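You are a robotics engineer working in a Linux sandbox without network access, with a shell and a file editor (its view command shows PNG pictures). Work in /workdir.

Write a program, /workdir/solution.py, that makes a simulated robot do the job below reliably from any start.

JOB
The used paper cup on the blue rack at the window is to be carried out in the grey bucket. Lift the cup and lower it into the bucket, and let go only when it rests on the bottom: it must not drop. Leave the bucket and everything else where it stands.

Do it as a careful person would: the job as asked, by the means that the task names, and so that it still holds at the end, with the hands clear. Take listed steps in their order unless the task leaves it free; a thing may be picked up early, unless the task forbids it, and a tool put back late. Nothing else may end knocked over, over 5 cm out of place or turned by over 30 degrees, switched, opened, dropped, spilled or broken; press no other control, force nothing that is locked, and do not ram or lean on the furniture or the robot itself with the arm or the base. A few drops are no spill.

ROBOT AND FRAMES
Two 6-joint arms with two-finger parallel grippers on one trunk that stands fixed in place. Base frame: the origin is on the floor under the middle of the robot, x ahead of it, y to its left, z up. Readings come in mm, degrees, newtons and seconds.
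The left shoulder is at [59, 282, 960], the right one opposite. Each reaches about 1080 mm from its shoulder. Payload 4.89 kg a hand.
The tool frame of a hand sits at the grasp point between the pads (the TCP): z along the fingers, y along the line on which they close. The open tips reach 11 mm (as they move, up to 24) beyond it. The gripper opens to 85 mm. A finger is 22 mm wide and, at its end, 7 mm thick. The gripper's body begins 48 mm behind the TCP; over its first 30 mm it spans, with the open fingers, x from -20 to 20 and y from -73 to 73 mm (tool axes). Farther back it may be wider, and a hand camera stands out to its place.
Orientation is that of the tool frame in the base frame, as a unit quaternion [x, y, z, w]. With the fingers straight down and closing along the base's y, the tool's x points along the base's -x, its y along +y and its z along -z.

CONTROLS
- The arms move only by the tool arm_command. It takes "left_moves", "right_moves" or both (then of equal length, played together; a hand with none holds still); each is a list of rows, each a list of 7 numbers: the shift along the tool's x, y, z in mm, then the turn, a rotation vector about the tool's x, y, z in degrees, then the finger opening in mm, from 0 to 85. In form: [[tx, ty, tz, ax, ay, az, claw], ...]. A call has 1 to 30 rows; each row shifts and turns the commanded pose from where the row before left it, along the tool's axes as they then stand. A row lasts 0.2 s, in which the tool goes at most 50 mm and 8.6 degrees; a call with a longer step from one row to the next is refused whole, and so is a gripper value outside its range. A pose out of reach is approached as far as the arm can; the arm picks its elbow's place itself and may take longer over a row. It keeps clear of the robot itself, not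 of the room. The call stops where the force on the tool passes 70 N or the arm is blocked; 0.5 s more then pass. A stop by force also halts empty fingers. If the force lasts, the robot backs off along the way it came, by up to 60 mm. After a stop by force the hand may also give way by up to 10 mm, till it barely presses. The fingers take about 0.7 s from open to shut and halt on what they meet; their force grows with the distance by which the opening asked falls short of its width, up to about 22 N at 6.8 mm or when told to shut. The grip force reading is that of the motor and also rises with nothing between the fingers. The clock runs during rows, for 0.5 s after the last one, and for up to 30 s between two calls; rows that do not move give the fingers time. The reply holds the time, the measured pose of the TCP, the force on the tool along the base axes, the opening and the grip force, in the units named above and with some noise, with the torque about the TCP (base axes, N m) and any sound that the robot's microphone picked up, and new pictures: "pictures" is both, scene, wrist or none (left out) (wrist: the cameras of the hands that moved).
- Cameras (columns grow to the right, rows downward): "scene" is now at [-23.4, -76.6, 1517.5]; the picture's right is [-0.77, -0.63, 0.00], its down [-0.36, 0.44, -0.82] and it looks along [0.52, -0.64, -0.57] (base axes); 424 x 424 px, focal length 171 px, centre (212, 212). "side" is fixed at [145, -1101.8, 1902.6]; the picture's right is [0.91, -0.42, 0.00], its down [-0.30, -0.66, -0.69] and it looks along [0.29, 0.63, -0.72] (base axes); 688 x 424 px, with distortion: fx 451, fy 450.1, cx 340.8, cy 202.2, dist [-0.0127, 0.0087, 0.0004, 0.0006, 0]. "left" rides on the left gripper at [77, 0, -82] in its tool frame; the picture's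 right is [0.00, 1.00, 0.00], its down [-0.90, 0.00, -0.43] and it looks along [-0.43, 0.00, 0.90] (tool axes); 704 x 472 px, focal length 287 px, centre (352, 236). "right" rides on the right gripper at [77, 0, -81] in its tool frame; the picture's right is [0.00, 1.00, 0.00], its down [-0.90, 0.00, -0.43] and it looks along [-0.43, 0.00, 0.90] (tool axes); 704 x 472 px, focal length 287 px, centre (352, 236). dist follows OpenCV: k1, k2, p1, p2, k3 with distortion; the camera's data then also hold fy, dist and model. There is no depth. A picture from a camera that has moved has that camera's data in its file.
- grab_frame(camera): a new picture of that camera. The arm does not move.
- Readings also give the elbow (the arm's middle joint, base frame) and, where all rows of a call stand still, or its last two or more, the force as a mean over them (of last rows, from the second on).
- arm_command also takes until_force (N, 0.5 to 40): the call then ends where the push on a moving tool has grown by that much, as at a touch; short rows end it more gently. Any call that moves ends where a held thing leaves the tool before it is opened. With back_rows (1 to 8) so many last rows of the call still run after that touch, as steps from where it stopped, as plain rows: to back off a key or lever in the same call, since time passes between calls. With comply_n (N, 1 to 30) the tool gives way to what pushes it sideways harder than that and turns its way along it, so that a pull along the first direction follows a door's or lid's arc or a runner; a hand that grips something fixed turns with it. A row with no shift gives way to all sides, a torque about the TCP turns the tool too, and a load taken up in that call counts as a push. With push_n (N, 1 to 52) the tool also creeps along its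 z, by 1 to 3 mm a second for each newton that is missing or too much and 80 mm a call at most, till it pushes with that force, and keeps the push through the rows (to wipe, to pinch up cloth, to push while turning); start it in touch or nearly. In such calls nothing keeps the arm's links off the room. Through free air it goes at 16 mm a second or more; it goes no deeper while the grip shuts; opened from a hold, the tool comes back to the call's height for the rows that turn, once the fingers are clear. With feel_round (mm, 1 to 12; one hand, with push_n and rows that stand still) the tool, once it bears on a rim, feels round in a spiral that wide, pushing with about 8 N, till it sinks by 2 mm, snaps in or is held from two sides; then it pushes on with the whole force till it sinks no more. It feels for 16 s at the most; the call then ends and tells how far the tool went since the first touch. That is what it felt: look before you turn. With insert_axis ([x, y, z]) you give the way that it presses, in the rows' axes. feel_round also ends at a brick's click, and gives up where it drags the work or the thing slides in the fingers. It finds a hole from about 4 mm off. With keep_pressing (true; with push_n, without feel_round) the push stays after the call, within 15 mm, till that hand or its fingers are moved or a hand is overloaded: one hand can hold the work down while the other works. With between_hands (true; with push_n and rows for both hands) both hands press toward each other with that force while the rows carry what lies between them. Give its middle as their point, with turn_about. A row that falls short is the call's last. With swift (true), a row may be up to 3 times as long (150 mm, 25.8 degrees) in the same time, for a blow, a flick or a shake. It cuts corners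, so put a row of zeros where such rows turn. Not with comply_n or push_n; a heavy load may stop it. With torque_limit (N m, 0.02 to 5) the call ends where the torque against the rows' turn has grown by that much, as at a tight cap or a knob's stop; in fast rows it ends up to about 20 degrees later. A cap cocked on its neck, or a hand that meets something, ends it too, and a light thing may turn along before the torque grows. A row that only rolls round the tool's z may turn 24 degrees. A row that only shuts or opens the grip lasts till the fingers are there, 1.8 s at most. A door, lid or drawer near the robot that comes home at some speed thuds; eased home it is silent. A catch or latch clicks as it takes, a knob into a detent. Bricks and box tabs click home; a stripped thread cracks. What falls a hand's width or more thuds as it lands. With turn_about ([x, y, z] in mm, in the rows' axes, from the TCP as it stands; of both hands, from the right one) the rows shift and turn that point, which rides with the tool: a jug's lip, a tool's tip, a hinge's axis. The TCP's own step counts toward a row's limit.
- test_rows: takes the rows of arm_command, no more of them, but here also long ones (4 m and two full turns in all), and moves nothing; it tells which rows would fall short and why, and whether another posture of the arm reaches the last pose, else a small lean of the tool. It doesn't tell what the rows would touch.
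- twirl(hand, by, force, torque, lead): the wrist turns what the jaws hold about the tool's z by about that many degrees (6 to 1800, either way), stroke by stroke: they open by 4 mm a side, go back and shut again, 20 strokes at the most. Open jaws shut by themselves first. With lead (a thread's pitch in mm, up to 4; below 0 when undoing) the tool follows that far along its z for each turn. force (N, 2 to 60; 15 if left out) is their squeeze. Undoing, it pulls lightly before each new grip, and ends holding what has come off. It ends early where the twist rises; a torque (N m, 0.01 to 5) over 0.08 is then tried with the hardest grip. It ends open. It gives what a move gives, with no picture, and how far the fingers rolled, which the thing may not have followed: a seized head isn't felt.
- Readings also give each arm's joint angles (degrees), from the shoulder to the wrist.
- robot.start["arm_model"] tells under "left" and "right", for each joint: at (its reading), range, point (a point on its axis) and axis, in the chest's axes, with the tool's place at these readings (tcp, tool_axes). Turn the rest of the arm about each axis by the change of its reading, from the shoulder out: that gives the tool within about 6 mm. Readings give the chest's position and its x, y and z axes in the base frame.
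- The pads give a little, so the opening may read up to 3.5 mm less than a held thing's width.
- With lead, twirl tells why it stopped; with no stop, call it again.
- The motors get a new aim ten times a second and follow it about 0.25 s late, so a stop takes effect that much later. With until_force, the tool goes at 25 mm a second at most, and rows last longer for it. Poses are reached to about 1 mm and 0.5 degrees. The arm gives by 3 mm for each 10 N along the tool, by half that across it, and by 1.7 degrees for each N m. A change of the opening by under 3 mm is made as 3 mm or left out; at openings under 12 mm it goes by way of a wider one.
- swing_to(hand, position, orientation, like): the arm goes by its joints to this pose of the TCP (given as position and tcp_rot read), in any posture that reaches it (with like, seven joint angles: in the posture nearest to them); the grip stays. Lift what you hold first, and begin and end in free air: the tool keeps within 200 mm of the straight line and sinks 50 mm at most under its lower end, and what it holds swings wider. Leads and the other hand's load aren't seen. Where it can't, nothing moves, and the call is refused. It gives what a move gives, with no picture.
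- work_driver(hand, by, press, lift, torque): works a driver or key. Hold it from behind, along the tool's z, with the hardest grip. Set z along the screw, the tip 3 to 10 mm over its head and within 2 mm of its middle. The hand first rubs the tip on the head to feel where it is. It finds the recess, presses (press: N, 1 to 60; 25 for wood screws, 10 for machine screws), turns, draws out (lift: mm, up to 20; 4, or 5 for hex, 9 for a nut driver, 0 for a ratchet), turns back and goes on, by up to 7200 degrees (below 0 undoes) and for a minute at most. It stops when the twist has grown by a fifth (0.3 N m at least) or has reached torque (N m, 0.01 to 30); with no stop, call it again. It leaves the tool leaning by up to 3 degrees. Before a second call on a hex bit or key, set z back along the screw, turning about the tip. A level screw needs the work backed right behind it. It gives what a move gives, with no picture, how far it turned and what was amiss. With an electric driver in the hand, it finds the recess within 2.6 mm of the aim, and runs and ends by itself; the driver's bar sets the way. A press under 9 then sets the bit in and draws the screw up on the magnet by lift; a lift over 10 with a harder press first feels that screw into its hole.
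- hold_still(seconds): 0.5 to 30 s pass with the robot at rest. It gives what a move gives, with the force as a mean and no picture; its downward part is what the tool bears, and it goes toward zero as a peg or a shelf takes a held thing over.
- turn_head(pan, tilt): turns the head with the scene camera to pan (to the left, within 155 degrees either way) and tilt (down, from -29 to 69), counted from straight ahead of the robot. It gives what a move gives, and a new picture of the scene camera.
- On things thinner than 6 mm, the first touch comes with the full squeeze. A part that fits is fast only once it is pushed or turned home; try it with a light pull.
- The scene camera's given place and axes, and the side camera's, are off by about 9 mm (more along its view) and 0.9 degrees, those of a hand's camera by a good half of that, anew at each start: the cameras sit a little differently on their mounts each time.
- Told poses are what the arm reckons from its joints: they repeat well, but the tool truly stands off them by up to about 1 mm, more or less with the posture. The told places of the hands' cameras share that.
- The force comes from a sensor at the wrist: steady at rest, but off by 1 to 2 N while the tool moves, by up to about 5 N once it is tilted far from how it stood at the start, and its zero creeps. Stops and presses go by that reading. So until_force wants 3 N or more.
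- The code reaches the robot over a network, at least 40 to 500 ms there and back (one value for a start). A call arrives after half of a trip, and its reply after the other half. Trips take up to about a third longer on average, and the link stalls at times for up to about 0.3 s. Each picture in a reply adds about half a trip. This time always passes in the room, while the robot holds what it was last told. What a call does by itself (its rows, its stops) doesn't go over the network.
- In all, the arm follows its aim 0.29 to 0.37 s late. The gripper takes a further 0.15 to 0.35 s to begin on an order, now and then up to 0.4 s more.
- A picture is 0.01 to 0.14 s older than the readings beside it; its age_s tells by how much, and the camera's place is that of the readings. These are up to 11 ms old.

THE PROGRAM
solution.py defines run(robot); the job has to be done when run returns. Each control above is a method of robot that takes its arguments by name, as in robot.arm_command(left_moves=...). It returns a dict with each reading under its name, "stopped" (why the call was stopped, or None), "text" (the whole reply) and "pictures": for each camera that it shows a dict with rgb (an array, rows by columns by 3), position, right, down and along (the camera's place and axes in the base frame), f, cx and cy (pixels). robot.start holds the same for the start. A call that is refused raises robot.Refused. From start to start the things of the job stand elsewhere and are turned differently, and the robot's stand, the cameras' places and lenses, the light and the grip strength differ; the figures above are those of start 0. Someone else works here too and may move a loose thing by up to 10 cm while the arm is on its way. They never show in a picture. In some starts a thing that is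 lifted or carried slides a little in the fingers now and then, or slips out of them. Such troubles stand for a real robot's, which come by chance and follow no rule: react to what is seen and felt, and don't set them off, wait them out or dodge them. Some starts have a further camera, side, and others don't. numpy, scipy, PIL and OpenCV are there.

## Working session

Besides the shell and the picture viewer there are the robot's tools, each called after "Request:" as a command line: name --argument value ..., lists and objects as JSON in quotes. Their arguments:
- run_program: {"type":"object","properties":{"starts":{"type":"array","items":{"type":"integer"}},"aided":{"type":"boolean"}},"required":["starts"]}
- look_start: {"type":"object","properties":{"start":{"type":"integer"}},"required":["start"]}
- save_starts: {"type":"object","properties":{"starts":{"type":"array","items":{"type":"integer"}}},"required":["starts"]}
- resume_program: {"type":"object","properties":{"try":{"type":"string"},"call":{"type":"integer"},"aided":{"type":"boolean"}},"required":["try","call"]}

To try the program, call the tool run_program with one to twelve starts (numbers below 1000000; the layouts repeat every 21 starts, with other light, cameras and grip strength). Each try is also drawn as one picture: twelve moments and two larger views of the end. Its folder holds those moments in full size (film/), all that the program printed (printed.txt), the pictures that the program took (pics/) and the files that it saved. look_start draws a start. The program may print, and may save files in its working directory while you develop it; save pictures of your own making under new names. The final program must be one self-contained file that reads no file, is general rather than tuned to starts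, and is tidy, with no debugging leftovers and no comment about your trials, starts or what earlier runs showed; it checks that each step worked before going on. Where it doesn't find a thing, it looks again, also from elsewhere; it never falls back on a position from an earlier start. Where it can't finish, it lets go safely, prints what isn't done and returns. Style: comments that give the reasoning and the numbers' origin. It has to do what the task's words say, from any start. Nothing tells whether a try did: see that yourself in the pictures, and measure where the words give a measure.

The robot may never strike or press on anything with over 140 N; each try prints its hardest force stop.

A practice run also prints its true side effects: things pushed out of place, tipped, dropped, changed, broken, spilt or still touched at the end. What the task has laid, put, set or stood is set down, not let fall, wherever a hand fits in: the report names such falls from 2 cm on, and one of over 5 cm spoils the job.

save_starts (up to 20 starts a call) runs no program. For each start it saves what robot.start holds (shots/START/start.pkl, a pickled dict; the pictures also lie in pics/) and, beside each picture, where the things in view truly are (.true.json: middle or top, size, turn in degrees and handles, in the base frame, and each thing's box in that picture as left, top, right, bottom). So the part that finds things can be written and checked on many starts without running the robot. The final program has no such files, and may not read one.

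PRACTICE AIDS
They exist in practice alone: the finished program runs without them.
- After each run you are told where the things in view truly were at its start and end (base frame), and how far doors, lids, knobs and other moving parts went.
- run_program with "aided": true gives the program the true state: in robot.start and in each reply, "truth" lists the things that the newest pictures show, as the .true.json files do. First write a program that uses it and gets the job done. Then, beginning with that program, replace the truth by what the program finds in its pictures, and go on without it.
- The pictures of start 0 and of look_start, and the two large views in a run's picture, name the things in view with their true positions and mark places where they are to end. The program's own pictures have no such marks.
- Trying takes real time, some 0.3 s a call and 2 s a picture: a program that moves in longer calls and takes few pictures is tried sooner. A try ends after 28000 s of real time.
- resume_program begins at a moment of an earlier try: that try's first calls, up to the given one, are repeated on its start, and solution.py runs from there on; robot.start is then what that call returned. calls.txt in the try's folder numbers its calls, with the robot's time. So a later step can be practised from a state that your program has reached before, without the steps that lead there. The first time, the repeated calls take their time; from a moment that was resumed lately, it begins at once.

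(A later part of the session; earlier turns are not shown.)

```bash
cd /workdir && wc -l src/*.py && cat build.sh && cat dev/wrap.py && cat dev/ld.py && ls runs | tail -40
```

```text
  162 src/a_base.py
  100 src/b_arm.py
  312 src/c_vision.py
  123 src/d_space.py
  172 src/e_plan.py
  328 src/f_job.py
 1197 total
#!/bin/bash
cd /workdir
cat src/*.py > final.py
if [ "$1" = final ]; then cp final.py solution.py; else cat final.py dev/wrap.py > solution.py; fi
python3 -m py_compile solution.py

# ================= dev wrapper =================
import pickle as _pk, builtins as _b, sys as _sys, time as _time
np.set_printoptions(precision=1,suppress=True,linewidth=200)
_f=open('log.txt','w')
def _log(*a): _f.write(' '.join(map(str,a))+'\n'); _f.flush()
def print(*a): _log('PRINT',*a); _b.print(*a)
class _Rec:
    def __init__(s,r): s._r=r; s.start=r.start; s.Refused=r.Refused; s.calls=[]
    def __getattr__(s,n):
        def f(**k):
            r=getattr(s._r,n)(**k); s.calls.append((n,k,r))
            who='>'.join(_sys._getframe(i).f_code.co_name for i in (3,2,1))
            if n=='grab_frame': _log(f'  #{len(s.calls)} pic',who,[(t['name'],t['centre'],t.get('tilt')) for t in r.get('truth') or [] if t['name'] in('paper cup','bucket')])
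            elif 'right_position' in r: _log(f'  #{len(s.calls)}',round(r['clock'],1),who,len(k.get('right_moves',[])),r['right_position'],'F',r['right_ft_force'],'w',r['right_gripper_width'],r['right_gripper_force'],'q',np.round(r['right_joint angles']).astype(int).tolist(),r['stopped'] or '')
            return r
        return f
_best_of=best_of
def best_of(results,least):
    rs=sorted(results,key=lambda r:-r[1])[:3]
    _log('   ',_sys._getframe(1).f_code.co_name,' | '.join(f'{place(p)+axis(p)*66} t{angle(axis(p),Z):.0f} h{heading(axis(p)):.0f} {m:.2f}' for p,m in rs))
    return _best_of(results,least)
def _spy(name,show):
    g=globals()[name]
    def f(*a,**k):
        t=_time.time();r=g(*a,**k);_log('   ',name,show(r,a) if r is not None else None,f'{_time.time()-t:.1f}s');return r
    globals()[name]=f
_spy('find_mount_error',lambda r,a:(r[0],round(float(r[1]),2)))
_spy('rack_height',lambda r,a:round(r,1))
_spy('refit_bucket',lambda r,a:place(r))
_spy('find_held_cup',lambda r,a:(middle(r)-middle(a[1]),round(float(angle(axis(r),axis(a[1]))),1)))
_spy('plan_pick',lambda r,a:f'hold {r.grasp.hold} z {axis(r.tool)*100} x {r.tool[:3,0]*100} at {place(r.tool)} roll {Posture(r.tool).roll:.0f} cost {r.cost:.0f} in {place(r.way_in[0])-place(r.way_in[-1])} out {place(r.way_out[-1])-place(r.way_out[0])}')
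_spy('plan_descent',lambda r,a:f'z {axis(r[-1])*100} roll {Posture(r[-1]).roll:.0f} at {place(r[-1])} cup {middle(r[-1]@a[1])-place(a[0].bucket)} tilt {angle(axis(r[-1]@a[1]),Z):.0f} cost {a[0].cost(r,a[2],a[1]).round()}')
_run=run
def run(robot):
    r=_Rec(robot)
    try: _run(r)
    finally: _pk.dump((r.start,r.calls),open('rec.pkl','wb'))
_spy('front_edge',lambda r,a:(round(float(heading(r[0])),1),round(r[1])))
_spy('plan_peek',lambda r,a:(axis(r)*100,round(float(Posture(r).roll))))
_spy('plan_travel',lambda r,a:(len(r[0]),bool(r[1])))
import glob,pickle,time,json,sys
exec(''.join(open(f).read() for f in sorted(glob.glob('/workdir/src/[a-y]*.py'))))
def tool(l): 
    T=shift(np.array(l['right_position'],float));T[:3,:3]=Rotation.from_quat(l['right_tcp_rot']).as_matrix();return T
def mkview(pic,l,cup=None,err=np.zeros(3)):
    T=tool(l);b=hand_balls(l['right_gripper_width'])
    if cup is not None: b=with_cup(b,np.linalg.inv(T)@cup)
    return View(pic,T,err,b)
def tr(truth,n):
    r=[t for t in truth if t['name']==n];return np.array(r[0]['centre']) if r else np.full(3,np.nan)
def draw(im,cone,T,v,col):
    s=Sight(cone,T[None],v.eye)
    for a,b,w in [s.outline(.01)]+([s.bands(.01)] if cone is CUP else []):
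        for u in v.pixel(a[0][w[0]>.3]): cv2.circle(im,(int(round(u[0])),int(round(u[1]))),2,col,-1)
def pic(v):
    im=v.rgb[...,::-1].copy();im[np.isnan(v.warm)]=im[np.isnan(v.warm)]//2+np.array([60,0,60],'u1');return im
np.set_printoptions(precision=1,suppress=True,linewidth=200)
class Stop(Exception): pass
class Replay:
    class Refused(Exception): pass
    def __init__(s,folder): s.start,s.calls=pickle.load(open(folder+'/rec.pkl','rb'));s.i=0
    def __getattr__(s,n):
        def f(**k):
            if s.i>=len(s.calls): raise Stop
            s.i+=1;assert s.calls[s.i-1][0]==n,(s.i,n);return s.calls[s.i-1][2]
        return f
def surveyed(folder):
    r=Replay(folder);j=Job(r);r.i=1
    def shoot_row(*a):
        out=[]
        while len(out)<3:
            n,k,rep=r.calls[r.i];r.i+=1
            if n=='grab_frame': out.append((rep['pictures']['right'],j.hand.pose))
            else: j.hand.readings=rep
        return out
    j.shoot_row=shoot_row
    cup=j.survey();return j,cup
def mapimg(space,cup,tools=(),op=82):
    S=1.;o=np.array([1100,500]);im=np.zeros((1000,1500,3),'u1')
    def px(p): return ((o-p[...,:2])[...,::-1]/S).astype(int)
    def dots(p,col):
        u=px(p);g=(u[:,0]>=0)&(u[:,0]<1500)&(u[:,1]>=0)&(u[:,1]<1000)
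        for q,c in zip(u[g],np.broadcast_to(col,(len(u),3))[g]): cv2.circle(im,tuple(map(int,q)),2,tuple(map(int,c)),-1)
    dots(space.top[::3],(70,70,70))
    p=space.things.data;p=p[np.argsort(p[:,2])]
    dots(p,cv2.applyColorMap(np.clip((p[:,2]-950)/400*255,0,255).astype('u1'),cv2.COLORMAP_TURBO)[:,0])
    cv2.circle(im,tuple(map(int,px(place(space.bucket)))),137,(255,255,255),1)
    b=cup_balls()
    for c,r in zip(px(carry(cup,b[:,:3])),b[:,3]): cv2.circle(im,tuple(map(int,c)),int(r),(0,200,255),1)
    for T in tools:
        b=hand_balls(op);ac,ar=Posture(T).balls()
        for c,r in zip(px(np.vstack([carry(T,b[:,:3]),ac])),np.r_[b[:,3],ar]): cv2.circle(im,tuple(map(int,c)),int(r),(255,0,255),1)
    g=np.stack(combinations(np.arange(100,1100,4.),np.arange(-1000,500,4.)),1);d=(g@space.walls[:,:2].T+space.walls[:,2]).max(-1);dots(g[abs(d)<2],(0,255,0))
    return im
009_start38
009_start40
009_start41
010_start0
010_start1
011_start0
012_start0
012_start21
012_start42
013_start0
013_start21
013_start42
014_start1
014_start10
014_start2
014_start3
014_start4
014_start5
014_start6
014_start7
014_start8
014_start9
015_start11
015_start12
015_start13
015_start14
015_start15
015_start16
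015_start17
015_start18
015_start19
015_start20
016_start12
016_start13
016_start17
016_start19
016_start20
016_start3
016_start63
016_start84
```

```bash
cd /workdir && cat src/a_base.py src/b_arm.py
```

```text
"""Lower the paper cup into the bucket and let go of it when it rests on the bottom.

The right hand does the work and its camera does the looking:
  1. Three pictures side by side give the rack's height and the things on it.
     Cup and bucket are found by matching their known shapes to the pictures.
  2. The cup is taken by one end, so that the hand stays above it in the bucket:
     by a pinch on the rim, or, where the rim can't be reached, round its foot.
     A ball model of hand, wrist and forearm picks the way with the most room.
  3. The cup goes down into the bucket until the wrist feels the bottom.
Every step is checked. After a setback the hand clears off and looks afresh.

Lengths are in mm, angles in degrees, forces in N. A pose is a 4 x 4 matrix in the
base frame; most functions take whole arrays of poses.
"""
from collections import namedtuple

import cv2
import numpy as np
from scipy.spatial import ConvexHull, cKDTree
from scipy.spatial.transform import Rotation

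X, Y, Z = np.eye(3)

# Cup and bucket are cones, with their frame in the middle of the foot and z toward
# the mouth. Their measures: height, and radius at the foot, under the rim and of the rim.
Cone = namedtuple("Cone", "height r_foot r_top r_rim")
CUP = Cone(132.0, 28.5, 40.0, 42.0)
BUCKET = Cone(265.0, 103.0, 130.0, 137.0)
# The cup is white with two tan bands: height of each edge, and +1 where tan lies above it.
BAND_EDGES = np.array([(27.0, 1), (52.5, -1), (79.0, 1), (104.0, -1)])
BUCKET_FLOOR = 4.0  # thickness of the bucket's bottom
BOTTOM_RADIUS = 99.5  # inside the bucket

WIDE_OPEN = 85.0


class Setback(Exception):
    """A step did not work out."""


# ---------------------------------------------------------------- geometry

def length(v):
    return np.linalg.norm(v, axis=-1)


def unit(v):
    return v / np.maximum(length(v), 1e-9)[..., None]


def dot(a, b):
    return (a * b).sum(-1)


def vector(x, y, z):
    return np.stack(np.broadcast_arrays(x, y, z), -1).astype(float)


def combinations(*choices):
    """Every combination of the choices, as one array for each of them."""
    return [values.ravel() for values in np.meshgrid(*choices, indexing="ij")]


def shift(v):
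    pose = np.tile(np.eye(4), np.shape(v)[:-1] + (1, 1))
    pose[..., :3, 3] = v
    return pose


def turn(axis, degrees):
    rotvec = axis * np.radians(degrees)[..., None]
    pose = shift(np.zeros(rotvec.shape))
    matrices = Rotation.from_rotvec(rotvec.reshape(-1, 3)).as_matrix()
    pose[..., :3, :3] = matrices.reshape(rotvec.shape + (3,))
    return pose


def frame(origin, z, x):
    pose = shift(origin)
    pose[..., :3, :3] = np.stack([x, np.cross(z, x), z], -1)
    return pose


def place(pose):
    return pose[..., :3, 3]


def axis(pose):
    return pose[..., :3, 2]


def carry(pose, points):
    """Points given in the frame of a pose, in the base frame."""
    return points @ np.swapaxes(pose[..., :3, :3], -1, -2) + place(pose)[..., None, :]


def angle(a, b):
    return np.degrees(np.arccos(np.clip(dot(a, b), -1, 1)))


def heading(v):
    return np.degrees(np.arctan2(v[..., 1], v[..., 0]))


def level(degrees):
    """The horizontal unit vector with this heading."""
    return vector(np.cos(np.radians(degrees)), np.sin(np.radians(degrees)), 0)


def middle(cup):
    return place(cup) + axis(cup) * CUP.height / 2


def lowest(cup):
    """Height of the cup's lowest point."""
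    rise = axis(cup)[..., 2]
    slant = np.sqrt(np.maximum(1 - rise ** 2, 0))
    return place(cup)[..., 2] + np.minimum(-CUP.r_foot * slant,
                                           CUP.height * rise - CUP.r_rim * slant)


# The cup rests on its foot, on its side (the wide rim lifts its axis) or on its rim.
# These are the angles of its axis from the vertical.
UPRIGHT = 0.0
LYING = 90 - np.degrees(np.arctan((CUP.r_rim - CUP.r_foot) / CUP.height))
INVERTED = 180.0


def resting(x, y, yaw, tilt, ground):
    """Pose of a cup that touches the ground with its middle over x, y."""
    cup = turn(Z, yaw) @ turn(Y, tilt) @ shift(-Z * CUP.height / 2)
    return shift(vector(x, y, ground - lowest(cup))) @ cup


def cup_balls():
    """The cup as balls (x, y, z, radius): three along its axis, and rings for its two edges."""
    ring = level(np.arange(0, 360, 45))
    return np.vstack([[(0, 0, 30, 31), (0, 0, 62, 34), (0, 0, 95, 37)],
                      np.c_[ring * (CUP.r_foot - 6) + Z * 6, np.full(8, 7)],
                      np.c_[ring * (CUP.r_rim - 6) + Z * (CUP.height - 6), np.full(8, 7)]])


def hand_balls(opening):
    """The hand as balls (x, y, z, radius) in the tool frame, after the gripper's measures."""
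    tip = 24 - 13 * (opening / 85) ** 2  # the tips swing from 24 (shut) back to 11 (open)
    pad = opening / 2
    finger = np.array([(-5, pad + 4, tip - 6, 6), (5, pad + 4, tip - 6, 6),
                       (-5, pad + 4, tip - 17, 7), (5, pad + 4, tip - 17, 7),
                       (0, pad + 8, tip - 31, 12), (0, pad + 15, tip - 48, 16),
                       (0, pad / 2 + 31, tip / 2 - 57, 18), (0, 46, -66, 20)])
    body = [(0, 0, -75, 27), (-34, 0, -100, 22)] + [(0, 0, z, 40) for z in range(-115, -280, -32)]
    camera = [(50, 0, -105, 18), (81, 0, -98, 23)]
    return np.vstack([finger, finger * (1, -1, 1, 1), body, camera])


def with_cup(balls, cup_in_hand):
    if cup_in_hand is None:
        return balls
    held = cup_balls()
    return np.vstack([balls, np.c_[carry(cup_in_hand, held[:, :3]), held[:, 3]]])


# ---------------------------------------------------------------- the right arm

# From robot.start["arm_model"]: a point on the first joint's axis at shoulder height, upper
# arm and forearm, the two wrist links, and how far the tool works beside that axis.
SHOULDER = np.array([60.0, -420.0, 960.0])
UPPER_ARM, FOREARM, WRIST_LINK, TOOL_LINK, SIDE_OFFSET = 425.0, 392.0, 100.0, 242.0, 134.0
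FOREARM_OFFSET = 127.0  # the forearm runs this far to the right of the tool's plane
HOUSING_REACH, HOUSING_RADIUS = 200.0, 60.0  # the shoulder joint's housing stands out to the left


def wrist_axes(tcp, z):
    """The last wrist joint, the normal of the arm's plane, and the direction of the wrist link."""
    last = tcp - TOOL_LINK * z
    span = np.maximum(length((last - SHOULDER)[..., :2]), SIDE_OFFSET)
    left = level(heading(last - SHOULDER) - np.degrees(np.arcsin(SIDE_OFFSET / span)) + 90)
    return last, left, unit(np.cross(z, left))


def rolled(tcp, z, roll):
    """The tool's pose with the last joint at this angle; at 0 the camera faces the wrist."""
    link = wrist_axes(tcp, z)[2]
    roll = np.radians(roll)[..., None]
    return frame(tcp, z, -link * np.cos(roll) - np.cross(z, link) * np.sin(roll))


class Posture:
    """The arm, elbow up, for poses of the tool."""

    def __init__(self, tool):
        self.tool = tool
        self.last, self.left, self.link = wrist_axes(place(tool), axis(tool))
        self.first = self.last - WRIST_LINK * self.link
        self.chord = self.first - SHOULDER - SIDE_OFFSET * self.left
        self.spare_reach = UPPER_ARM + FOREARM - length(self.chord)
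        self.roll = np.degrees(np.arctan2(dot(tool[..., :3, 1], self.link),
                                          -dot(tool[..., :3, 0], self.link)))

    def ease(self):
        """Millimetres or degrees to the nearest limit: full stretch, the wrist too near the
        shoulder, the last joint's stop at 175, and the joint before it, which lines up
        with its neighbours at 0 and brings the camera to the forearm at 154."""
        bend = angle(axis(self.tool), self.left)
        return np.min([self.spare_reach, length((self.last - SHOULDER)[..., :2]) - 210,
                       165 - np.abs(self.roll), bend - 18, 151 - bend], 0)

    def balls(self):
        """Centres and radii of balls round the wrist and the forearm's outer half."""
        span = np.minimum(length(self.chord), UPPER_ARM + FOREARM)[..., None]
        back = (FOREARM ** 2 - UPPER_ARM ** 2 + span ** 2) / (2 * span)
        up = np.sqrt(np.maximum(FOREARM ** 2 - back ** 2, 0))
        to_elbow = up * np.cross(unit(self.chord), self.left) - back * unit(self.chord)
        end = self.first - FOREARM_OFFSET * self.left
        centres = [self.last + 20 * self.link, self.last - 45 * self.link, self.first + 15 * self.left,
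                   self.first - 55 * self.left, end] + [end + k * to_elbow for k in (0.17, 0.33, 0.5)]
        return np.stack(centres, -2), np.array([44, 44, 48, 48, 62, 50, 46, 46])


def leaned(tool, pivot):
    """Poses that are out of reach, leaned forward about a pivot (tool frame) until they aren't."""
    tool = np.array(tool)
    poses = tool.reshape(-1, 4, 4)
    short = np.arange(len(poses))
    for _ in range(30):
        posture = Posture(poses[short])
        needs = posture.spare_reach < 14
        short = short[needs]
        if len(short) == 0:
            break
        centre = carry(poses[short], pivot[None])[:, 0]
        poses[short] = shift(centre) @ turn(posture.left[needs], -1.5) @ shift(-centre) @ poses[short]
    return tool


def between(start, goal, step):
    """Poses on a straight way, at most `step` mm and 7 degrees apart, with start and goal.

    The last joint's angle is blended, not the orientation, so it never passes its stop.
    """
    rolls = Posture(np.array([start, goal])).roll

    def divided(parts):
        t = np.linspace(0, 1, parts + 1)[:, None]
        return rolled((1 - t) * place(start) + t * place(goal),
                      unit((1 - t) * axis(start) + t * axis(goal)), np.linspace(*rolls, parts + 1))

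    turns = length(steps(divided(100))[:, 3:])
    return divided(int(max(length(place(goal) - place(start)) / step, 100 * turns.max() / 7)) + 1)


def route(poses, step):
    return np.concatenate([np.array(poses[:1])]
                          + [between(a, b, step)[1:] for a, b in zip(poses, poses[1:])])


def steps(poses):
    """Shift and turn from each pose to the next, as arm_command takes them."""
    change = np.linalg.inv(poses[:-1]) @ poses[1:]
    return np.c_[place(change), Rotation.from_matrix(change[:, :3, :3]).as_rotvec(degrees=True)]
```

```bash
cd /workdir && cat src/c_vision.py
```

```text
# ---------------------------------------------------------------- seeing

class View:
    """A picture of the hand's camera, as two maps that don't depend on the exposure.

    warm is log(red / blue): white and grey are near 0, the tan bands 0.65 above that,
    the blue rack 0.3 below. bright is log(green). What the hand hides is NaN in both.
    """

    def __init__(self, picture, tool, mount_error, hiding):
        self.rgb, self.tool = picture["rgb"], tool
        self.eye = np.array(picture["position"], float) + tool[:3, :3] @ mount_error
        self.axes = np.array([picture["right"], picture["down"], picture["along"]], float)
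        self.f = picture["f"]
        self.centre = np.array([picture["cx"], picture["cy"]]) - 0.5
        # The blur and the added 8 keep the grain of dark parts out of the logarithm.
        log = np.log(cv2.GaussianBlur(self.rgb.astype(np.float32), (0, 0), 0.8) + 8)
        self.warm, self.bright = log[..., 0] - log[..., 2], log[..., 1].copy()
        hidden = np.zeros(self.warm.shape, np.uint8)
        centres = carry(tool, hiding[:, :3])
        depths = (centres - self.eye) @ self.axes[2]
        for (u, v), radius, depth in zip(self.pixel(centres), hiding[:, 3], depths):
            if depth > 2 * radius:
                cv2.circle(hidden, (int(u), int(v)), int(self.f * (radius + 2) / depth), 1, -1)
        self.warm[hidden > 0] = self.bright[hidden > 0] = np.nan

    def pixel(self, points):
        seen = (points - self.eye) @ self.axes.T
        return seen[..., :2] * self.f / np.maximum(seen[..., 2:], 1) + self.centre

    def read(self, image, points):
        """The image's values at an array of rows by columns of points; NaN outside it."""
        return cv2.remap(image, self.pixel(points).astype(np.float32), None, cv2.INTER_LINEAR,
                         borderMode=cv2.BORDER_CONSTANT, borderValue=np.nan)


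class Sight:
    """How a cone looks from an eye, for an array of poses of the cone."""

    def __init__(self, cone, poses, eye):
        self.cone, self.eye = cone, eye
        self.foot, self.axis = place(poses)[:, None], axis(poses)[:, None]
        self.slope = (cone.r_top - cone.r_foot) / cone.height
        self.eye_height = dot(eye - self.foot, self.axis)
        aside = eye - self.foot - self.eye_height[..., None] * self.axis
        self.front = unit(aside + 1e-6)
        # The outer wall is seen as far as this angle round from the front.
        self.limb = np.arccos(np.clip((cone.r_foot + self.slope * self.eye_height)
                                      / np.maximum(length(aside), 1e-6), -1, 1))

    def outward(self, around):
        return (np.cos(around)[..., None] * self.front
                + np.sin(around)[..., None] * np.cross(self.axis, self.front))

    def arc(self, near, count, part=1.0):
        """Outward directions along the near or far part of a circle, and the angle each stands for."""
        half = np.where(near, self.limb, np.pi - self.limb) * part
        around = np.where(near, 0, np.pi) + half * ((np.arange(count) + 0.5) * 2 / count - 1)
        return self.outward(around), np.broadcast_to(2 * half / count, around.shape)

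    def outline(self, gap):
        """Points just inside and just outside the outline, and the length each pair stands for."""
        height, r_foot, _, r_rim = self.cone
        points, runs = [], []
        for near, count, h, r in ((self.eye_height < height, 28, height, r_rim),
                                  (self.eye_height > 0, 12, 0, r_foot)):
            out, span = self.arc(near, count)
            points.append(self.foot + h * self.axis + r * out)
            runs.append(np.cross(self.axis, out) * (r * span)[..., None])
        h = ((np.arange(8) + 0.5) * height / 8)[:, None]
        has_sides = ((self.limb > 0) & (self.limb < np.pi))[..., None]
        for out in (self.outward(self.limb), self.outward(-self.limb)):
            points.append(self.foot + h * self.axis + (r_foot + self.slope * h) * out)
            runs.append(np.repeat((self.axis + self.slope * out) * height / 8 * has_sides, 8, 1))
        points = np.concatenate(points, 1)
        across = np.cross(np.concatenate(runs, 1), unit(points - self.eye))
        outside = np.sign(dot(across, points - self.foot - self.axis * height / 2))
        step = gap * unit(across) * outside[..., None]
        return points - step, points + step, length(across)

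    def bands(self, gap):
        """Like outline, for the tan and the white side of the cup's band edges."""
        out, span = (np.repeat(a, len(BAND_EDGES), 1) for a in self.arc(True, 8, 0.85))
        h, tan_side = np.tile(BAND_EDGES, (8, 1)).T
        r = self.cone.r_foot + self.slope * h
        points = self.foot + h[:, None] * self.axis + r[:, None] * out
        facing = np.clip(dot(unit(self.eye - points), out - self.slope * self.axis), 0, 1)
        # A slanting view shortens the step, but it has to stay within the 25 mm band.
        along = np.minimum(gap / np.maximum(facing, 0.1), 10) * tan_side
        step = along[..., None] * (self.axis + self.slope * out)
        return points + step, points - step, span * r * np.minimum(2.5 * facing, 1)


def agreement(contrasts, weights):
    """Share of the model's edges that show their contrast, from -1 to 1.

    Hidden edges don't count, but less than 60 % of the model can't give full marks.
    """
    contrasts, weights = np.concatenate(contrasts, 1), np.concatenate(weights, 1)
    seen = (weights * ~np.isnan(contrasts)).sum(1)
    return np.nansum(np.tanh(contrasts) * weights, 1) / np.maximum(seen, 0.6 * weights.sum(1))


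def cup_match(view, cups, gap):
    """The cup is warmer and brighter than what is round it, and its bands are warmer still."""
    sight = Sight(CUP, cups, view.eye)
    pale = view.warm + 0.35 * view.bright
    inside, outside, outline_weight = sight.outline(gap)
    tan, white, band_weight = sight.bands(gap)
    # 0.25 is about a third of the full contrasts, so that shade doesn't matter.
    return agreement([(view.read(pale, inside) - view.read(pale, outside)) / 0.25,
                      (view.read(view.warm, tan) - view.read(view.warm, white)) / 0.25],
                     [outline_weight, band_weight])


def bucket_match(view, buckets, gap):
    """The bucket is warmer than the rack and darker than the window behind it,
    has a light lip round a dark mouth, and is all of one colour."""
    inside, outside, outline_weight = Sight(BUCKET, buckets, view.eye).outline(gap)
    colour = view.read(view.warm, inside)
    warmer = colour - view.read(view.warm, outside)
    darker = view.read(view.bright, outside) - view.read(view.bright, inside)
    ring = level(np.arange(0, 360, 10))
    lip = carry(buckets, ring * (BUCKET.r_rim - 4) + Z * BUCKET.height)
    mouth = carry(buckets, ring * (BUCKET.r_rim - 8 - 2 * gap) + Z * BUCKET.height)
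    lighter = view.read(view.bright, lip) - view.read(view.bright, mouth)
    lip_weight = np.full(lighter.shape, 2 * np.pi * BUCKET.r_rim / len(ring))
    # Grey spans a warmth of about 0.25 from light to shade; blue cartons lie far below it.
    grey = np.clip(2 - np.abs(colour) / 0.4, 0, 1)
    greyness = np.nansum(grey, 1) / np.maximum(np.isfinite(grey).sum(1), 1)
    return greyness ** 2 * agreement([np.maximum(warmer / 0.12, darker / 0.4), lighter / 0.2],
                                     [outline_weight, lip_weight])


def bottom_match(view, buckets, gap):
    """From above, the bucket's bottom is lighter than the wall round it, and the rim ends in an edge."""
    ring = level(np.arange(0, 360, 6))
    inside, outside = (view.read(view.bright, carry(buckets, ring * r + Z * BUCKET_FLOOR))
                       for r in (BOTTOM_RADIUS - gap, BOTTOM_RADIUS + gap))
    # The rim is half as far from the camera, so half the gap is as many pixels.
    on_rim, off_rim = (carry(buckets, ring * r + Z * BUCKET.height)
                       for r in (BUCKET.r_rim - gap / 2, BUCKET.r_rim + gap / 2))
    edge = np.hypot((view.read(view.warm, on_rim) - view.read(view.warm, off_rim)) / 0.15,
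                    (view.read(view.bright, on_rim) - view.read(view.bright, off_rim)) / 0.4)
    return agreement([(inside - outside) / 0.15, edge], [np.ones(edge.shape)] * 2)


def top_match(view, cups, gap):
    """In the bucket's shade a standing cup shows by its upper end: a light ring or disc."""
    upright = axis(cups)[0, 2] > 0
    height, radius = (CUP.height, CUP.r_rim) if upright else (0, CUP.r_foot)
    ring = level(np.arange(0, 360, 10))
    on, off = (view.read(view.bright, carry(cups, ring * r + Z * height)) for r in (radius - 2, radius + gap))
    return agreement([(on - off) / 0.4], [np.ones(on.shape)])


def finger_match(view, offsets, gap):
    """The wide open fingers are darker than what is behind them, or of another colour."""
    pad, along = WIDE_OPEN / 2, np.linspace(0, 1, 8)
    # The outline of a fingertip (22 wide less its rounded edge, 7 thick, 11 beyond the TCP),
    # and which way is in.
    edges = [(vector(-9.5, pad, 7 - 27 * along), Y), (vector(14 * along - 6, pad, 11.5), Y),
             (vector(11, pad + 1.5 + 4 * along, 11), -1.3 * X), (vector(11, pad + 6.7, 10 - 6 * along), -Y)]
    inside, outside = (
        carry(view.tool @ offsets, np.vstack([(points + step * inward) * (1, side, 1)
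                                              for points, inward in edges for side in (1, -1)]))
        for step in (gap, -gap))
    darker = view.read(view.bright, outside) - view.read(view.bright, inside)
    tinted = np.abs(view.read(view.warm, outside) - view.read(view.warm, inside))
    return agreement([(darker + 0.5 * tinted) / 0.5], [np.ones(darker.shape)])


def fit(match, views, model, guess, spread, gaps):
    """Pose and match of the best model(*parameters) near a guess.

    It samples round the guess and keeps the best eighth, again and again. A wide gap
    across the edges draws the model in from afar, a narrow one then sets it exactly.
    """
    def rate(parameters, gap):
        poses = model(*parameters.T)
        return np.mean([match(view, poses, gap) for view in views], 0)

    random = np.random.default_rng(0)
    guess, spread = np.array(guess, float), np.array(spread, float)
    count = 40 * len(guess)
    for gap in np.repeat(gaps, 3):
        samples = guess + spread * random.standard_normal((count, len(guess)))
        best = samples[np.argsort(-rate(samples, gap))[:count // 8]]
        guess, spread = best.mean(0), 0.35 * spread + 0.75 * best.std(0)
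    return model(*guess), rate(guess[None], gaps[-1])[0]


def best_of(results, least):
    pose, match = max(results, key=lambda result: result[1])
    return pose if match >= least else None


def peaks(spots, values, count):
    """The best spots that lie more than a cup's radius apart."""
    values, found = values.copy(), []
    for _ in range(count):
        found.append(spots[np.argmax(values)])
        values[length(spots[:, :2] - found[-1][:2]) < CUP.r_rim] = -np.inf
    return found


def spots_near(centre, radius, step):
    offsets = np.stack(combinations(*[np.arange(-radius, radius + 1, step)] * 2), 1)
    return centre[:2] + offsets[length(offsets) <= radius]


def find_mount_error(views):
    """How far the camera sits from its told place, in tool axes, by where it sees the fingers."""
    def model(x, y, z):
        return shift(vector(x, y, z))

    # Three times the 5 mm that the told place may be off.
    tries = np.stack(combinations(*[np.arange(-15, 16, 2.5)] * 3), 1)
    guess = tries[np.argmax(sum(finger_match(view, model(*tries.T), 2) for view in views))]
    offset, match = fit(finger_match, views, model, guess, (2, 2, 2), (2, 1, 0.6))
    return -place(offset), match


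def find_cup(views, ground, centre, radius, least=0.55):
    """Pose of the cup at rest within a radius of a centre, or None."""
    view = views[0]
    # Only places with narrow warm stripes in sight are worth the full model.
    warm = np.nan_to_num(view.warm)
    size = int(view.f * 60 / length(view.eye - centre)) | 1  # 60 mm is over two bands wide
    stripes = cv2.morphologyEx(np.maximum(warm, 0), cv2.MORPH_TOPHAT, np.ones((size, size)))
    stripes = cv2.GaussianBlur(stripes, (0, 0), size / 3)
    spots = spots_near(centre, radius, 9)
    results = []
    for tilt in (UPRIGHT, LYING, INVERTED):
        def model(x, y, yaw=0.0):
            return resting(x, y, yaw, tilt, ground)

        promise = np.nan_to_num(view.read(stripes, middle(model(*spots.T))[:, None])[:, 0])
        tries = spots[np.argsort(-promise)[:400]]
        if tilt == LYING:
            index, yaw = combinations(np.arange(len(tries)), np.arange(0, 360, 20))
            tries = np.c_[tries[index], yaw]
        for guess in peaks(tries, cup_match(view, model(*tries.T), 7), 2):
            results.append(fit(cup_match, views, model, guess, (6, 6, 8)[:len(guess)], (7, 4, 2.5)))
    return best_of(results, least)


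def track_cup(view, cup):
    """Pose of a resting cup from close by, where its size in the picture tells its height too; or None."""
    tilt = angle(axis(cup), Z)

    def model(x, y, ground, yaw=0.0):
        return resting(x, y, yaw, tilt, ground)

    guess = [*middle(cup)[:2], lowest(cup)] + [heading(axis(cup))] * int(abs(tilt - LYING) < 1)
    return best_of([fit(cup_match, [view], model, guess, (7, 7, 4, 4)[:len(guess)], (7, 4, 2.5, 2))], 0.55)


def find_held_cup(view, cup_in_hand):
    """Pose of the cup in the tool frame, or None. Between the pads it can slide and swing about y."""
    def model(x, y, z, sway, swing):
        return view.tool @ shift(vector(x, y, z)) @ turn(X, sway) @ turn(Y, swing) @ cup_in_hand

    z, swing = combinations(np.arange(-20, 31, 5), np.arange(-45, 46, 5))
    tries = np.c_[0 * z, 0 * z, z, 0 * z, swing]
    guess = tries[np.argmax(cup_match(view, model(*tries.T), 5))]
    cup = best_of([fit(cup_match, [view], model, start, (3, 2, 4, 2, 4), (5, 3, 2))
                   for start in (np.zeros(5), guess)], 0.55)
    return None if cup is None else np.linalg.inv(view.tool) @ cup


def find_bucket(views, rack, centre, radius):
    """Pose of the bucket within a radius of a centre, or None."""
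    def model(x, y):
        return shift(vector(x, y, rack))

    spots = spots_near(centre, radius, 12)
    results = [fit(bucket_match, views, model, guess, (8, 8), (9, 6, 4))
               for guess in peaks(spots, bucket_match(views[0], model(*spots.T), 9), 4)]
    return best_of(results, 0.38)


def refit_bucket(views, rack, bucket):
    return fit(bucket_match, views, lambda x, y: shift(vector(x, y, rack)),
               place(bucket)[:2], (8, 8), (6, 4))[0]


def find_bottom(view, bucket):
    """Pose of the bucket from a view into it, within 130 mm of where it was, or None."""
    def model(x, y):
        return shift(vector(x, y, place(bucket)[2]))

    spots = spots_near(place(bucket), 130, 6)
    return best_of([fit(bottom_match, [view], model, guess, (5, 5), (7, 5, 3.5))
                    for guess in peaks(spots, bottom_match(view, model(*spots.T), 7), 3)], 0.42)




def find_cup_inside(view, bucket):
    """Pose of the cup on the bucket's bottom, or None."""
    floor = place(bucket)[2] + BUCKET_FLOOR
    spots = spots_near(place(bucket), BOTTOM_RADIUS - CUP.r_foot, 3)
    results = []
    for tilt in (UPRIGHT, INVERTED):
        def model(x, y, ground=floor):
            return resting(x, y, 0.0, tilt, ground)

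        guess = spots[np.argmax(top_match(view, model(*spots.T), 6))]
        results.append(fit(top_match, [view], model, (*guess, floor), (2, 2, 4), (6, 4)))
    standing = best_of(results, 0.7)
    return find_cup([view], floor, place(bucket), 50, least=0.45) if standing is None else standing
```

```bash
cd /workdir && cat src/d_space.py src/e_plan.py
```

```text
# ---------------------------------------------------------------- free space

def stereo_points(views):
    """Points in space from three views in a row, where both outer views agree with the middle one."""
    left, mid, right = views
    x = unit(right.eye - left.eye)
    z = unit(mid.axes[2] - x * dot(x, mid.axes[2]))
    axes = np.array([x, np.cross(z, x), z])
    lens = np.array([[mid.f, 0, mid.centre[0]], [0, mid.f, mid.centre[1]], [0, 0, 1]])

    def aligned(view, image):
        warp = lens @ axes @ view.axes.T @ np.linalg.inv(lens)
        return cv2.warpPerspective(image, warp, image.shape[1::-1], borderMode=cv2.BORDER_REPLICATE)

    # 96 pixels of parallax reach as near as 180 mm. The penalties are OpenCV's advice for 5 x 5.
    reach = 96
    matcher = cv2.StereoSGBM_create(0, reach, 5, P1=600, P2=4800, disp12MaxDiff=1, uniquenessRatio=8,
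                                    speckleWindowSize=200, speckleRange=1,
                                    mode=cv2.STEREO_SGBM_MODE_HH)

    def parallax(view, order):
        pair = [np.pad(aligned(v, v.rgb)[:, ::order], ((0, 0), (reach, 0), (0, 0))) for v in (mid, view)]
        return matcher.compute(*pair)[:, reach:][:, ::order] / 16

    one, other = parallax(left, -1), parallax(right, 1)
    hand = cv2.dilate(np.isnan(aligned(mid, mid.warm)).astype(np.uint8), np.ones((15, 15)))
    rows, columns = np.nonzero((np.minimum(one, other) > 8) & (np.abs(one - other) < 1.5) & (hand == 0))
    depth = mid.f * length(right.eye - left.eye) / (one + other)[rows, columns]
    rays = vector(columns, rows, 1) @ np.linalg.inv(lens).T
    return mid.eye + (rays * depth[:, None]) @ axes


def rack_height(points):
    """The rack's top is the level with the most points within the arm's working heights; or None."""
    counts, levels = np.histogram(points[:, 2], np.arange(SHOULDER[2] - 300, SHOULDER[2] + 300, 4))
    peak = levels[np.argmax(np.convolve(counts, np.ones(3), "same"))] + 2
    return np.median(points[np.abs(points[:, 2] - peak) < 10, 2]) if counts.max() > 1000 else None


def solid(points, cell):
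    """The points that share their cell with others; lone ones are errors of the stereo."""
    _, index, counts = np.unique(np.round(points / cell), axis=0, return_inverse=True, return_counts=True)
    return points[counts[index.ravel()] >= 5]


def front_edge(top):
    """The straight line along which most of the top's nearest points lie:
    its normal away from the shoulder, and its distance from it."""
    cells = np.unique(np.round(top / 5), axis=0) * 5 - SHOULDER[:2]
    normals = level(np.arange(-90, 90, 0.5))
    depths = cells @ normals[:, :2].T
    edges = np.percentile(depths, 0.5, axis=0)
    best = np.argmax((np.abs(depths - edges) < 8).sum(0) * (edges > 0))
    return normals[best], edges[best]


class Space:
    """What the arm has to keep clear of: rack, bucket, the other things, and the unseen beyond."""

    MARGIN = 25.0  # wanted round everything: twice the worst error of the pictures

    def __init__(self, points, rack, bucket, cup):
        self.rack, self.bucket = rack, bucket
        # The robot's own shoulder and trunk come into the pictures too.
        offset = (points - SHOULDER)[:, :2]
        points = points[(length(offset) > HOUSING_REACH + 30) & ((offset[:, 0] > 150) | (offset[:, 1] < 0))]
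        above = points[:, 2] - rack
        self.top = solid(points[np.abs(above) < 10], 15)[:, :2]
        self.edge_normal, self.edge_distance = front_edge(self.top)
        other = (above > 25) & (above < 500) & (length((points - place(bucket))[:, :2]) > BUCKET.r_rim + 40)
        if cup is not None:
            in_cup = carry(np.linalg.inv(cup), points) - Z * CUP.height / 2
            other &= (length(in_cup[:, :2]) > CUP.r_rim + 10) | (np.abs(in_cup[:, 2]) > CUP.height / 2 + 15)
        things = solid(points[other], 10)
        # Things stand on the rack, so what lies under a seen point is taken as filled.
        cells = np.unique(np.round((things - Z * rack) / 5) * 5, axis=0)
        columns = np.vstack([cells[cells[:, 2] >= drop] - Z * drop for drop in range(0, 500, 10)])
        self.things = cKDTree(np.unique(columns, axis=0) + Z * rack)
        # Window glass doesn't show. So the arm keeps over what is known to be in the room:
        # the rack's top, the bucket, and the robot's own place.
        ring = level(np.arange(0, 360, 15))[:, :2]
        known = [self.top, place(bucket)[:2] + ring * (BUCKET.r_rim + 25), SHOULDER[:2] + ring * 400]
        self.walls = ConvexHull(np.vstack(known)).equations

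    def distance(self, points):
        """From points to the nearest obstacle but the rack's top."""
        r = length((points - place(self.bucket))[..., :2])
        h = points[..., 2] - self.rack
        on_wall = np.clip(h, 0, BUCKET.height)
        wall = np.hypot(r - np.interp(on_wall, (0, BUCKET.height), (BOTTOM_RADIUS + 2, BUCKET.r_top - 1)),
                        h - on_wall) - 2
        # Lip, spout and hanging handle, wherever they point: a ring 30 thick round the rim.
        handle = np.hypot(r - BUCKET.r_rim - 9, h - BUCKET.height + 17) - 17
        beyond = (points[..., :2] @ self.walls[:, :2].T + self.walls[:, 2]).max(-1)
        things = self.things.query(points, distance_upper_bound=100)[0]
        return np.min([wall, handle, -beyond, things], 0)

    def is_bare(self, points):
        """Whether the rack's top was seen under points and 60 mm round them."""
        around = points[..., None, :2] + 60 * level(np.arange(0, 360, 45))[:, :2]
        return cKDTree(self.top).query(around)[0].max(-1) < 12

    def cost(self, tool, opening, cup_in_hand=None):
        """How tight poses of the tool are: 0 with the margin all round, infinite where they can't be."""
        posture = Posture(tool)
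        hand = hand_balls(opening)
        arm_centres, arm_radii = posture.balls()
        centres = np.concatenate([carry(tool, hand[:, :3]), arm_centres], -2)
        # The rack's height is known best of all, so it needs 10 mm less of a margin.
        over_rack = centres[..., 2] - self.rack + 10
        room = np.minimum(self.distance(centres), over_rack) - np.r_[hand[:, 3], arm_radii]
        # The shoulder is level with the rack's top; its housing nears the edge as the arm swings right.
        at_edge = self.edge_distance - HOUSING_REACH * dot(posture.left, self.edge_normal) - HOUSING_RADIUS
        ease = np.minimum(posture.ease(), at_edge - 10)
        # The balls are a little larger than the hand, so a few mm of overlap is no touch.
        possible = (room.min(-1) > -5) & (ease > 0)
        if cup_in_hand is not None:
            cup = cup_balls()
            room = np.concatenate([room, self.distance(carry(tool @ cup_in_hand, cup[:, :3])) - cup[:, 3]], -1)
        cost = (np.maximum(self.MARGIN - room, 0) ** 2).sum(-1) + np.maximum(12 - ease, 0) ** 2
        return np.where(possible, cost, np.inf)


# ---------------------------------------------------------------- planning

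# A grasp: the tool's pose in the cup's frame, the openings for coming or going and for
# holding, and a cost that puts the safer grasps first.
Grasp = namedtuple("Grasp", "pose opening hold cost")


def rim_pinch(side):
    """One finger inside and one outside the wall, along its 7 degree slope, 8 mm below the rim.
    A single wall bears the full squeeze. side puts the camera to the left or the right."""
    return Grasp(frame(vector(37, 0, CUP.height - 8), turn(Y, 7)[:3, :3] @ -Z, side * Y), 44.0, 0.0, 0.0)


def foot_grip(slant):
    """Across the cup 24 mm from its foot, slanting to its axis. The pads meet it where it is
    63 mm wide. It gives like a spring of about 0.5 N/mm, so 7 mm less holds it with 3 to 4 N."""
    return Grasp(shift(24 * Z) @ turn(Y, -slant), 82.0, 56.0, 2000.0 + 20 * slant)


# With these the cup can stand in the bucket while the wrist is still above the rim.
END_GRASPS = [rim_pinch(1), rim_pinch(-1), foot_grip(0), foot_grip(27), foot_grip(33), foot_grip(39)]
# These take a lying cup from above, only to move it to where an end can be reached.
SIDE_GRASPS = [foot_grip(LYING)._replace(pose=foot_grip(LYING).pose @ turn(Z, 180))]
APPROACH = 70.0  # the last stretch to a grasp runs along the fingers
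Pick = namedtuple("Pick", "grasp tool way_in way_out cost")


def raised(tool, cup_in_hand, space, offsets):
    """Ways from poses up to where hand and cup clear the bucket's rim by 35 mm,
    with a sideways offset taken within the first 70 mm."""
    balls = with_cup(hand_balls(WIDE_OPEN), cup_in_hand)
    bottom = (carry(tool, balls[:, :3])[..., 2] - balls[:, 3]).min(-1)
    rise = np.maximum(space.rack + BUCKET.height + 35 - bottom, 1)[..., None] * np.linspace(0, 1, 9)
    moves = rise[..., None] * Z + np.minimum(rise / 70, 1)[..., None] * offsets[..., None, :]
    return leaned(shift(moves) @ tool[..., None, :, :], pivot(cup_in_hand))


def pivot(cup_in_hand):
    return np.zeros(3) if cup_in_hand is None else middle(cup_in_hand)


def way_up(space, tool, opening, cup_in_hand=None):
    """The roomiest way up, straight or slanting, and its cost."""
    offsets = np.vstack([np.zeros(3), 45 * level(np.arange(0, 360, 45))])
    ways = raised(tool, cup_in_hand, space, offsets)
    costs = space.cost(ways, opening, cup_in_hand).mean(-1) + length(offsets)
    return ways[np.argmin(costs)], costs.min()


def grasp_poses(space, cup, grasp):
    """The tool's poses for a grasp all round the cup's axis, and their costs."""
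    tools = cup[..., None, :, :] @ turn(Z, np.arange(0, 360, 15)) @ grasp.pose
    costs = sum(space.cost(tools @ shift(-back * Z), grasp.opening) for back in (0, APPROACH / 2, APPROACH))
    # Other things being equal, the wrist should turn little.
    return tools, costs / 3 + grasp.cost + np.abs(Posture(tools).roll)


def plan_pick(space, cup, grasps):
    """The roomiest of the grasps, with its ways in and out, or None."""
    picks = []
    for grasp in grasps:
        tools, costs = grasp_poses(space, cup, grasp)
        for i in np.argsort(costs)[:4]:
            if np.isfinite(costs[i]):
                way_in, cost_in = way_up(space, tools[i] @ shift(-APPROACH * Z), grasp.opening)
                way_out, cost_out = way_up(space, tools[i], grasp.hold, np.linalg.inv(grasp.pose))
                picks.append(Pick(grasp, tools[i], way_in[::-1], way_out, costs[i] + cost_in + cost_out))
    return min((pick for pick in picks if np.isfinite(pick.cost)), key=lambda pick: pick.cost, default=None)


def plan_descent(space, cup_in_hand, opening):
    """The roomiest way straight down to where the cup stands on the bucket's bottom, or None."""
    # The end of the cup that is far from the hand goes down. A little tilt that brings the
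    # hand nearer to the vertical is allowed: up to 14 degrees the cup settles, at 21 it tips.
    far_end = axis(cup_in_hand) * np.sign(axis(cup_in_hand)[2])
    tilt, yaw, x, y = combinations((0, 6, 12), np.arange(0, 360, 20), *[np.arange(-45, 46, 15)] * 2)
    sideways = unit(np.cross(far_end, Z) + 1e-6 * Y)
    down = turn(sideways, np.minimum(tilt, angle(far_end, Z)))[:, :3, :3] @ far_end
    centre = middle(cup_in_hand)
    upended = np.linalg.inv(frame(np.tile(centre, (len(down), 1)), -down, np.tile(sideways, (len(down), 1))))
    floor = space.rack + BUCKET_FLOOR
    spots = place(space.bucket) + vector(x, y, BUCKET_FLOOR + CUP.height / 2)
    tools = leaned(shift(spots) @ turn(Z, yaw) @ upended, centre)
    tools = shift(vector(0, 0, floor - lowest(tools @ cup_in_hand))) @ tools
    tilt = 90 - np.abs(angle(axis(tools @ cup_in_hand), Z) - 90)
    costs = np.where(tilt <= 14, space.cost(tools, opening, cup_in_hand) + 5 * tilt ** 2, np.inf)
    # Other things being equal, the cup goes to the middle and the wrist turns little.
    costs += 3 * np.hypot(x, y) + 0.5 * np.abs(Posture(tools).roll)
    best = np.argsort(costs)[:200]
    ways = raised(tools[best], cup_in_hand, space, np.zeros(3))
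    costs = costs[best] + space.cost(ways, opening, cup_in_hand).mean(-1)
    return ways[np.argmin(costs), ::-1] if np.isfinite(costs.min()) else None


def plan_shift(space, cup, pick):
    """The way down to a bare spot where a lying cup's foot can be reached, or None."""
    x, y, yaw = combinations(*[np.arange(-280, 281, 40)] * 2, np.arange(0, 360, 20))
    moves = shift(middle(cup) + vector(x, y, 0)) @ turn(Z, yaw) @ shift(-middle(cup))
    moves = moves[space.is_bare(middle(moves @ cup))]
    if len(moves) == 0:
        return None
    cup_in_hand, later = np.linalg.inv(pick.grasp.pose), foot_grip(27)
    from_above = moves @ cup @ turn(Z, 180) @ later.pose
    costs = (space.cost(moves @ pick.tool, pick.grasp.opening, cup_in_hand)
             + sum(space.cost(from_above @ shift(-back * Z), later.opening) for back in (0, APPROACH))
             + length(middle(moves @ cup) - middle(cup)))
    way, cost = way_up(space, moves[np.argmin(costs)] @ pick.tool, pick.grasp.opening, cup_in_hand)
    return way[::-1] if np.isfinite(cost + costs.min()) else None


def plan_travel(space, start, goal, opening, cup_in_hand):
    """From one pose in free air to another, and whether that way is clear.

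    Where the straight way is tight, it goes higher up, or first draws the hand in.
    """
    ends = np.array([start, goal])
    inward = unit(SHOULDER - place(ends)) * (1, 1, 0)
    ways = [[goal]] + [[*leaned(shift(lift * Z + draw * inward) @ ends, pivot(cup_in_hand)), goal]
                       for draw in (0, 80) for lift in (50, 100, 150)]
    costs = [space.cost(route([start] + way, 25)[1:], opening, cup_in_hand) for way in ways]
    blocked = np.array([np.isinf(cost).sum() for cost in costs])
    best = np.argmin(1e6 * blocked + [np.minimum(cost, 1e5).max() for cost in costs] + 50 * np.arange(len(ways)))
    return ways[best], blocked[best] == 0


BASELINE = 60.0  # between the pictures of a stereo row
CAMERA = np.array([77.0, 0.0, -81.0])  # its place in the tool frame
CAMERA_AXES = np.array([(0, 1, 0), (-0.9, 0, -0.43), (-0.43, 0, 0.9)])  # right, down, along


def plan_peek(space, start, opening, cup_in_hand):
    """A pose over the bucket from which the camera sees its bottom, past the fingers and the cup."""
    yaw, pitch, sway = combinations(np.arange(0, 360, 30), np.arange(-30, 31, 15), np.arange(-30, 31, 10))
    above = place(space.bucket) + (BUCKET.height + CUP.height + 50) * Z
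    tools = leaned(shift(above) @ turn(Z, yaw) @ turn(Y, 180 + pitch) @ turn(X, sway), pivot(cup_in_hand))
    turned = angle(axis(tools), -Z) + 0.3 * np.abs(Posture(tools).roll - Posture(start).roll)
    rays = carry(np.linalg.inv(tools) @ space.bucket, BOTTOM_RADIUS * level(np.arange(0, 360, 15))) - CAMERA
    right, down, along = np.moveaxis(rays @ CAMERA_AXES.T, -1, 0)
    seen = (np.abs(right) < 1.1 * along) & (np.abs(down) < 0.72 * along)  # nine tenths of the picture
    for *centre, radius in with_cup(hand_balls(opening)[:-2], cup_in_hand):
        toward = centre - CAMERA
        seen &= angle(unit(rays), unit(toward)) > np.degrees(np.arcsin(radius / length(toward)))
    # Two thirds of the bottom's edge are plenty.
    costs = space.cost(tools, opening, cup_in_hand) + 1000 * np.maximum(0.67 - seen.mean(1), 0) + turned
    if not np.isfinite(costs.min()):
        raise Setback("the bucket is out of reach")
    return tools[np.argmin(costs)]


def plan_views(space, target, toward, slant, distance):
    """Three poses in a row from which the camera sees the target, slanting about toward a heading."""
    aside = np.arange(-90, 91, 10)
    eyes = target - distance * (np.sin(np.radians(slant)) * level(toward + aside) - np.cos(np.radians(slant)) * Z)
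    # The camera looks 25 degrees ahead of the fingers. The target is to be 14 degrees
    # above the picture's middle, well clear of them.
    tools = shift(eyes) @ turn(Z, toward + aside) @ turn(Y, 180 - (slant - 25 + 14)) @ shift(-CAMERA)
    # Any lean has to be the same for the whole row: it is that of its farthest pose.
    slots = np.arange(3)
    rows = leaned(tools[:, None] @ shift(np.outer(slots - 1, BASELINE * Y)), CAMERA)
    leans = angle(axis(rows), axis(tools)[:, None])
    farthest = np.argmax(leans, 1)[:, None]
    rows = (rows[np.arange(len(rows))[:, None], farthest]
            @ shift((slots - farthest)[..., None] * BASELINE * Y))
    costs = np.where(Posture(rows).ease().min(1) > 5, np.abs(aside) + leans.max(1), np.inf)
    if space is not None:
        sight_line = target + np.linspace(0.25, 1, 12)[:, None] * (eyes - target)[:, None]
        costs += space.cost(rows, WIDE_OPEN).max(1) + 3 * np.maximum(45 - space.distance(sight_line).min(1), 0)
    if not np.isfinite(costs.min()):
        raise Setback("no viewpoint is within reach")
    return rows[np.argmin(costs)]
```

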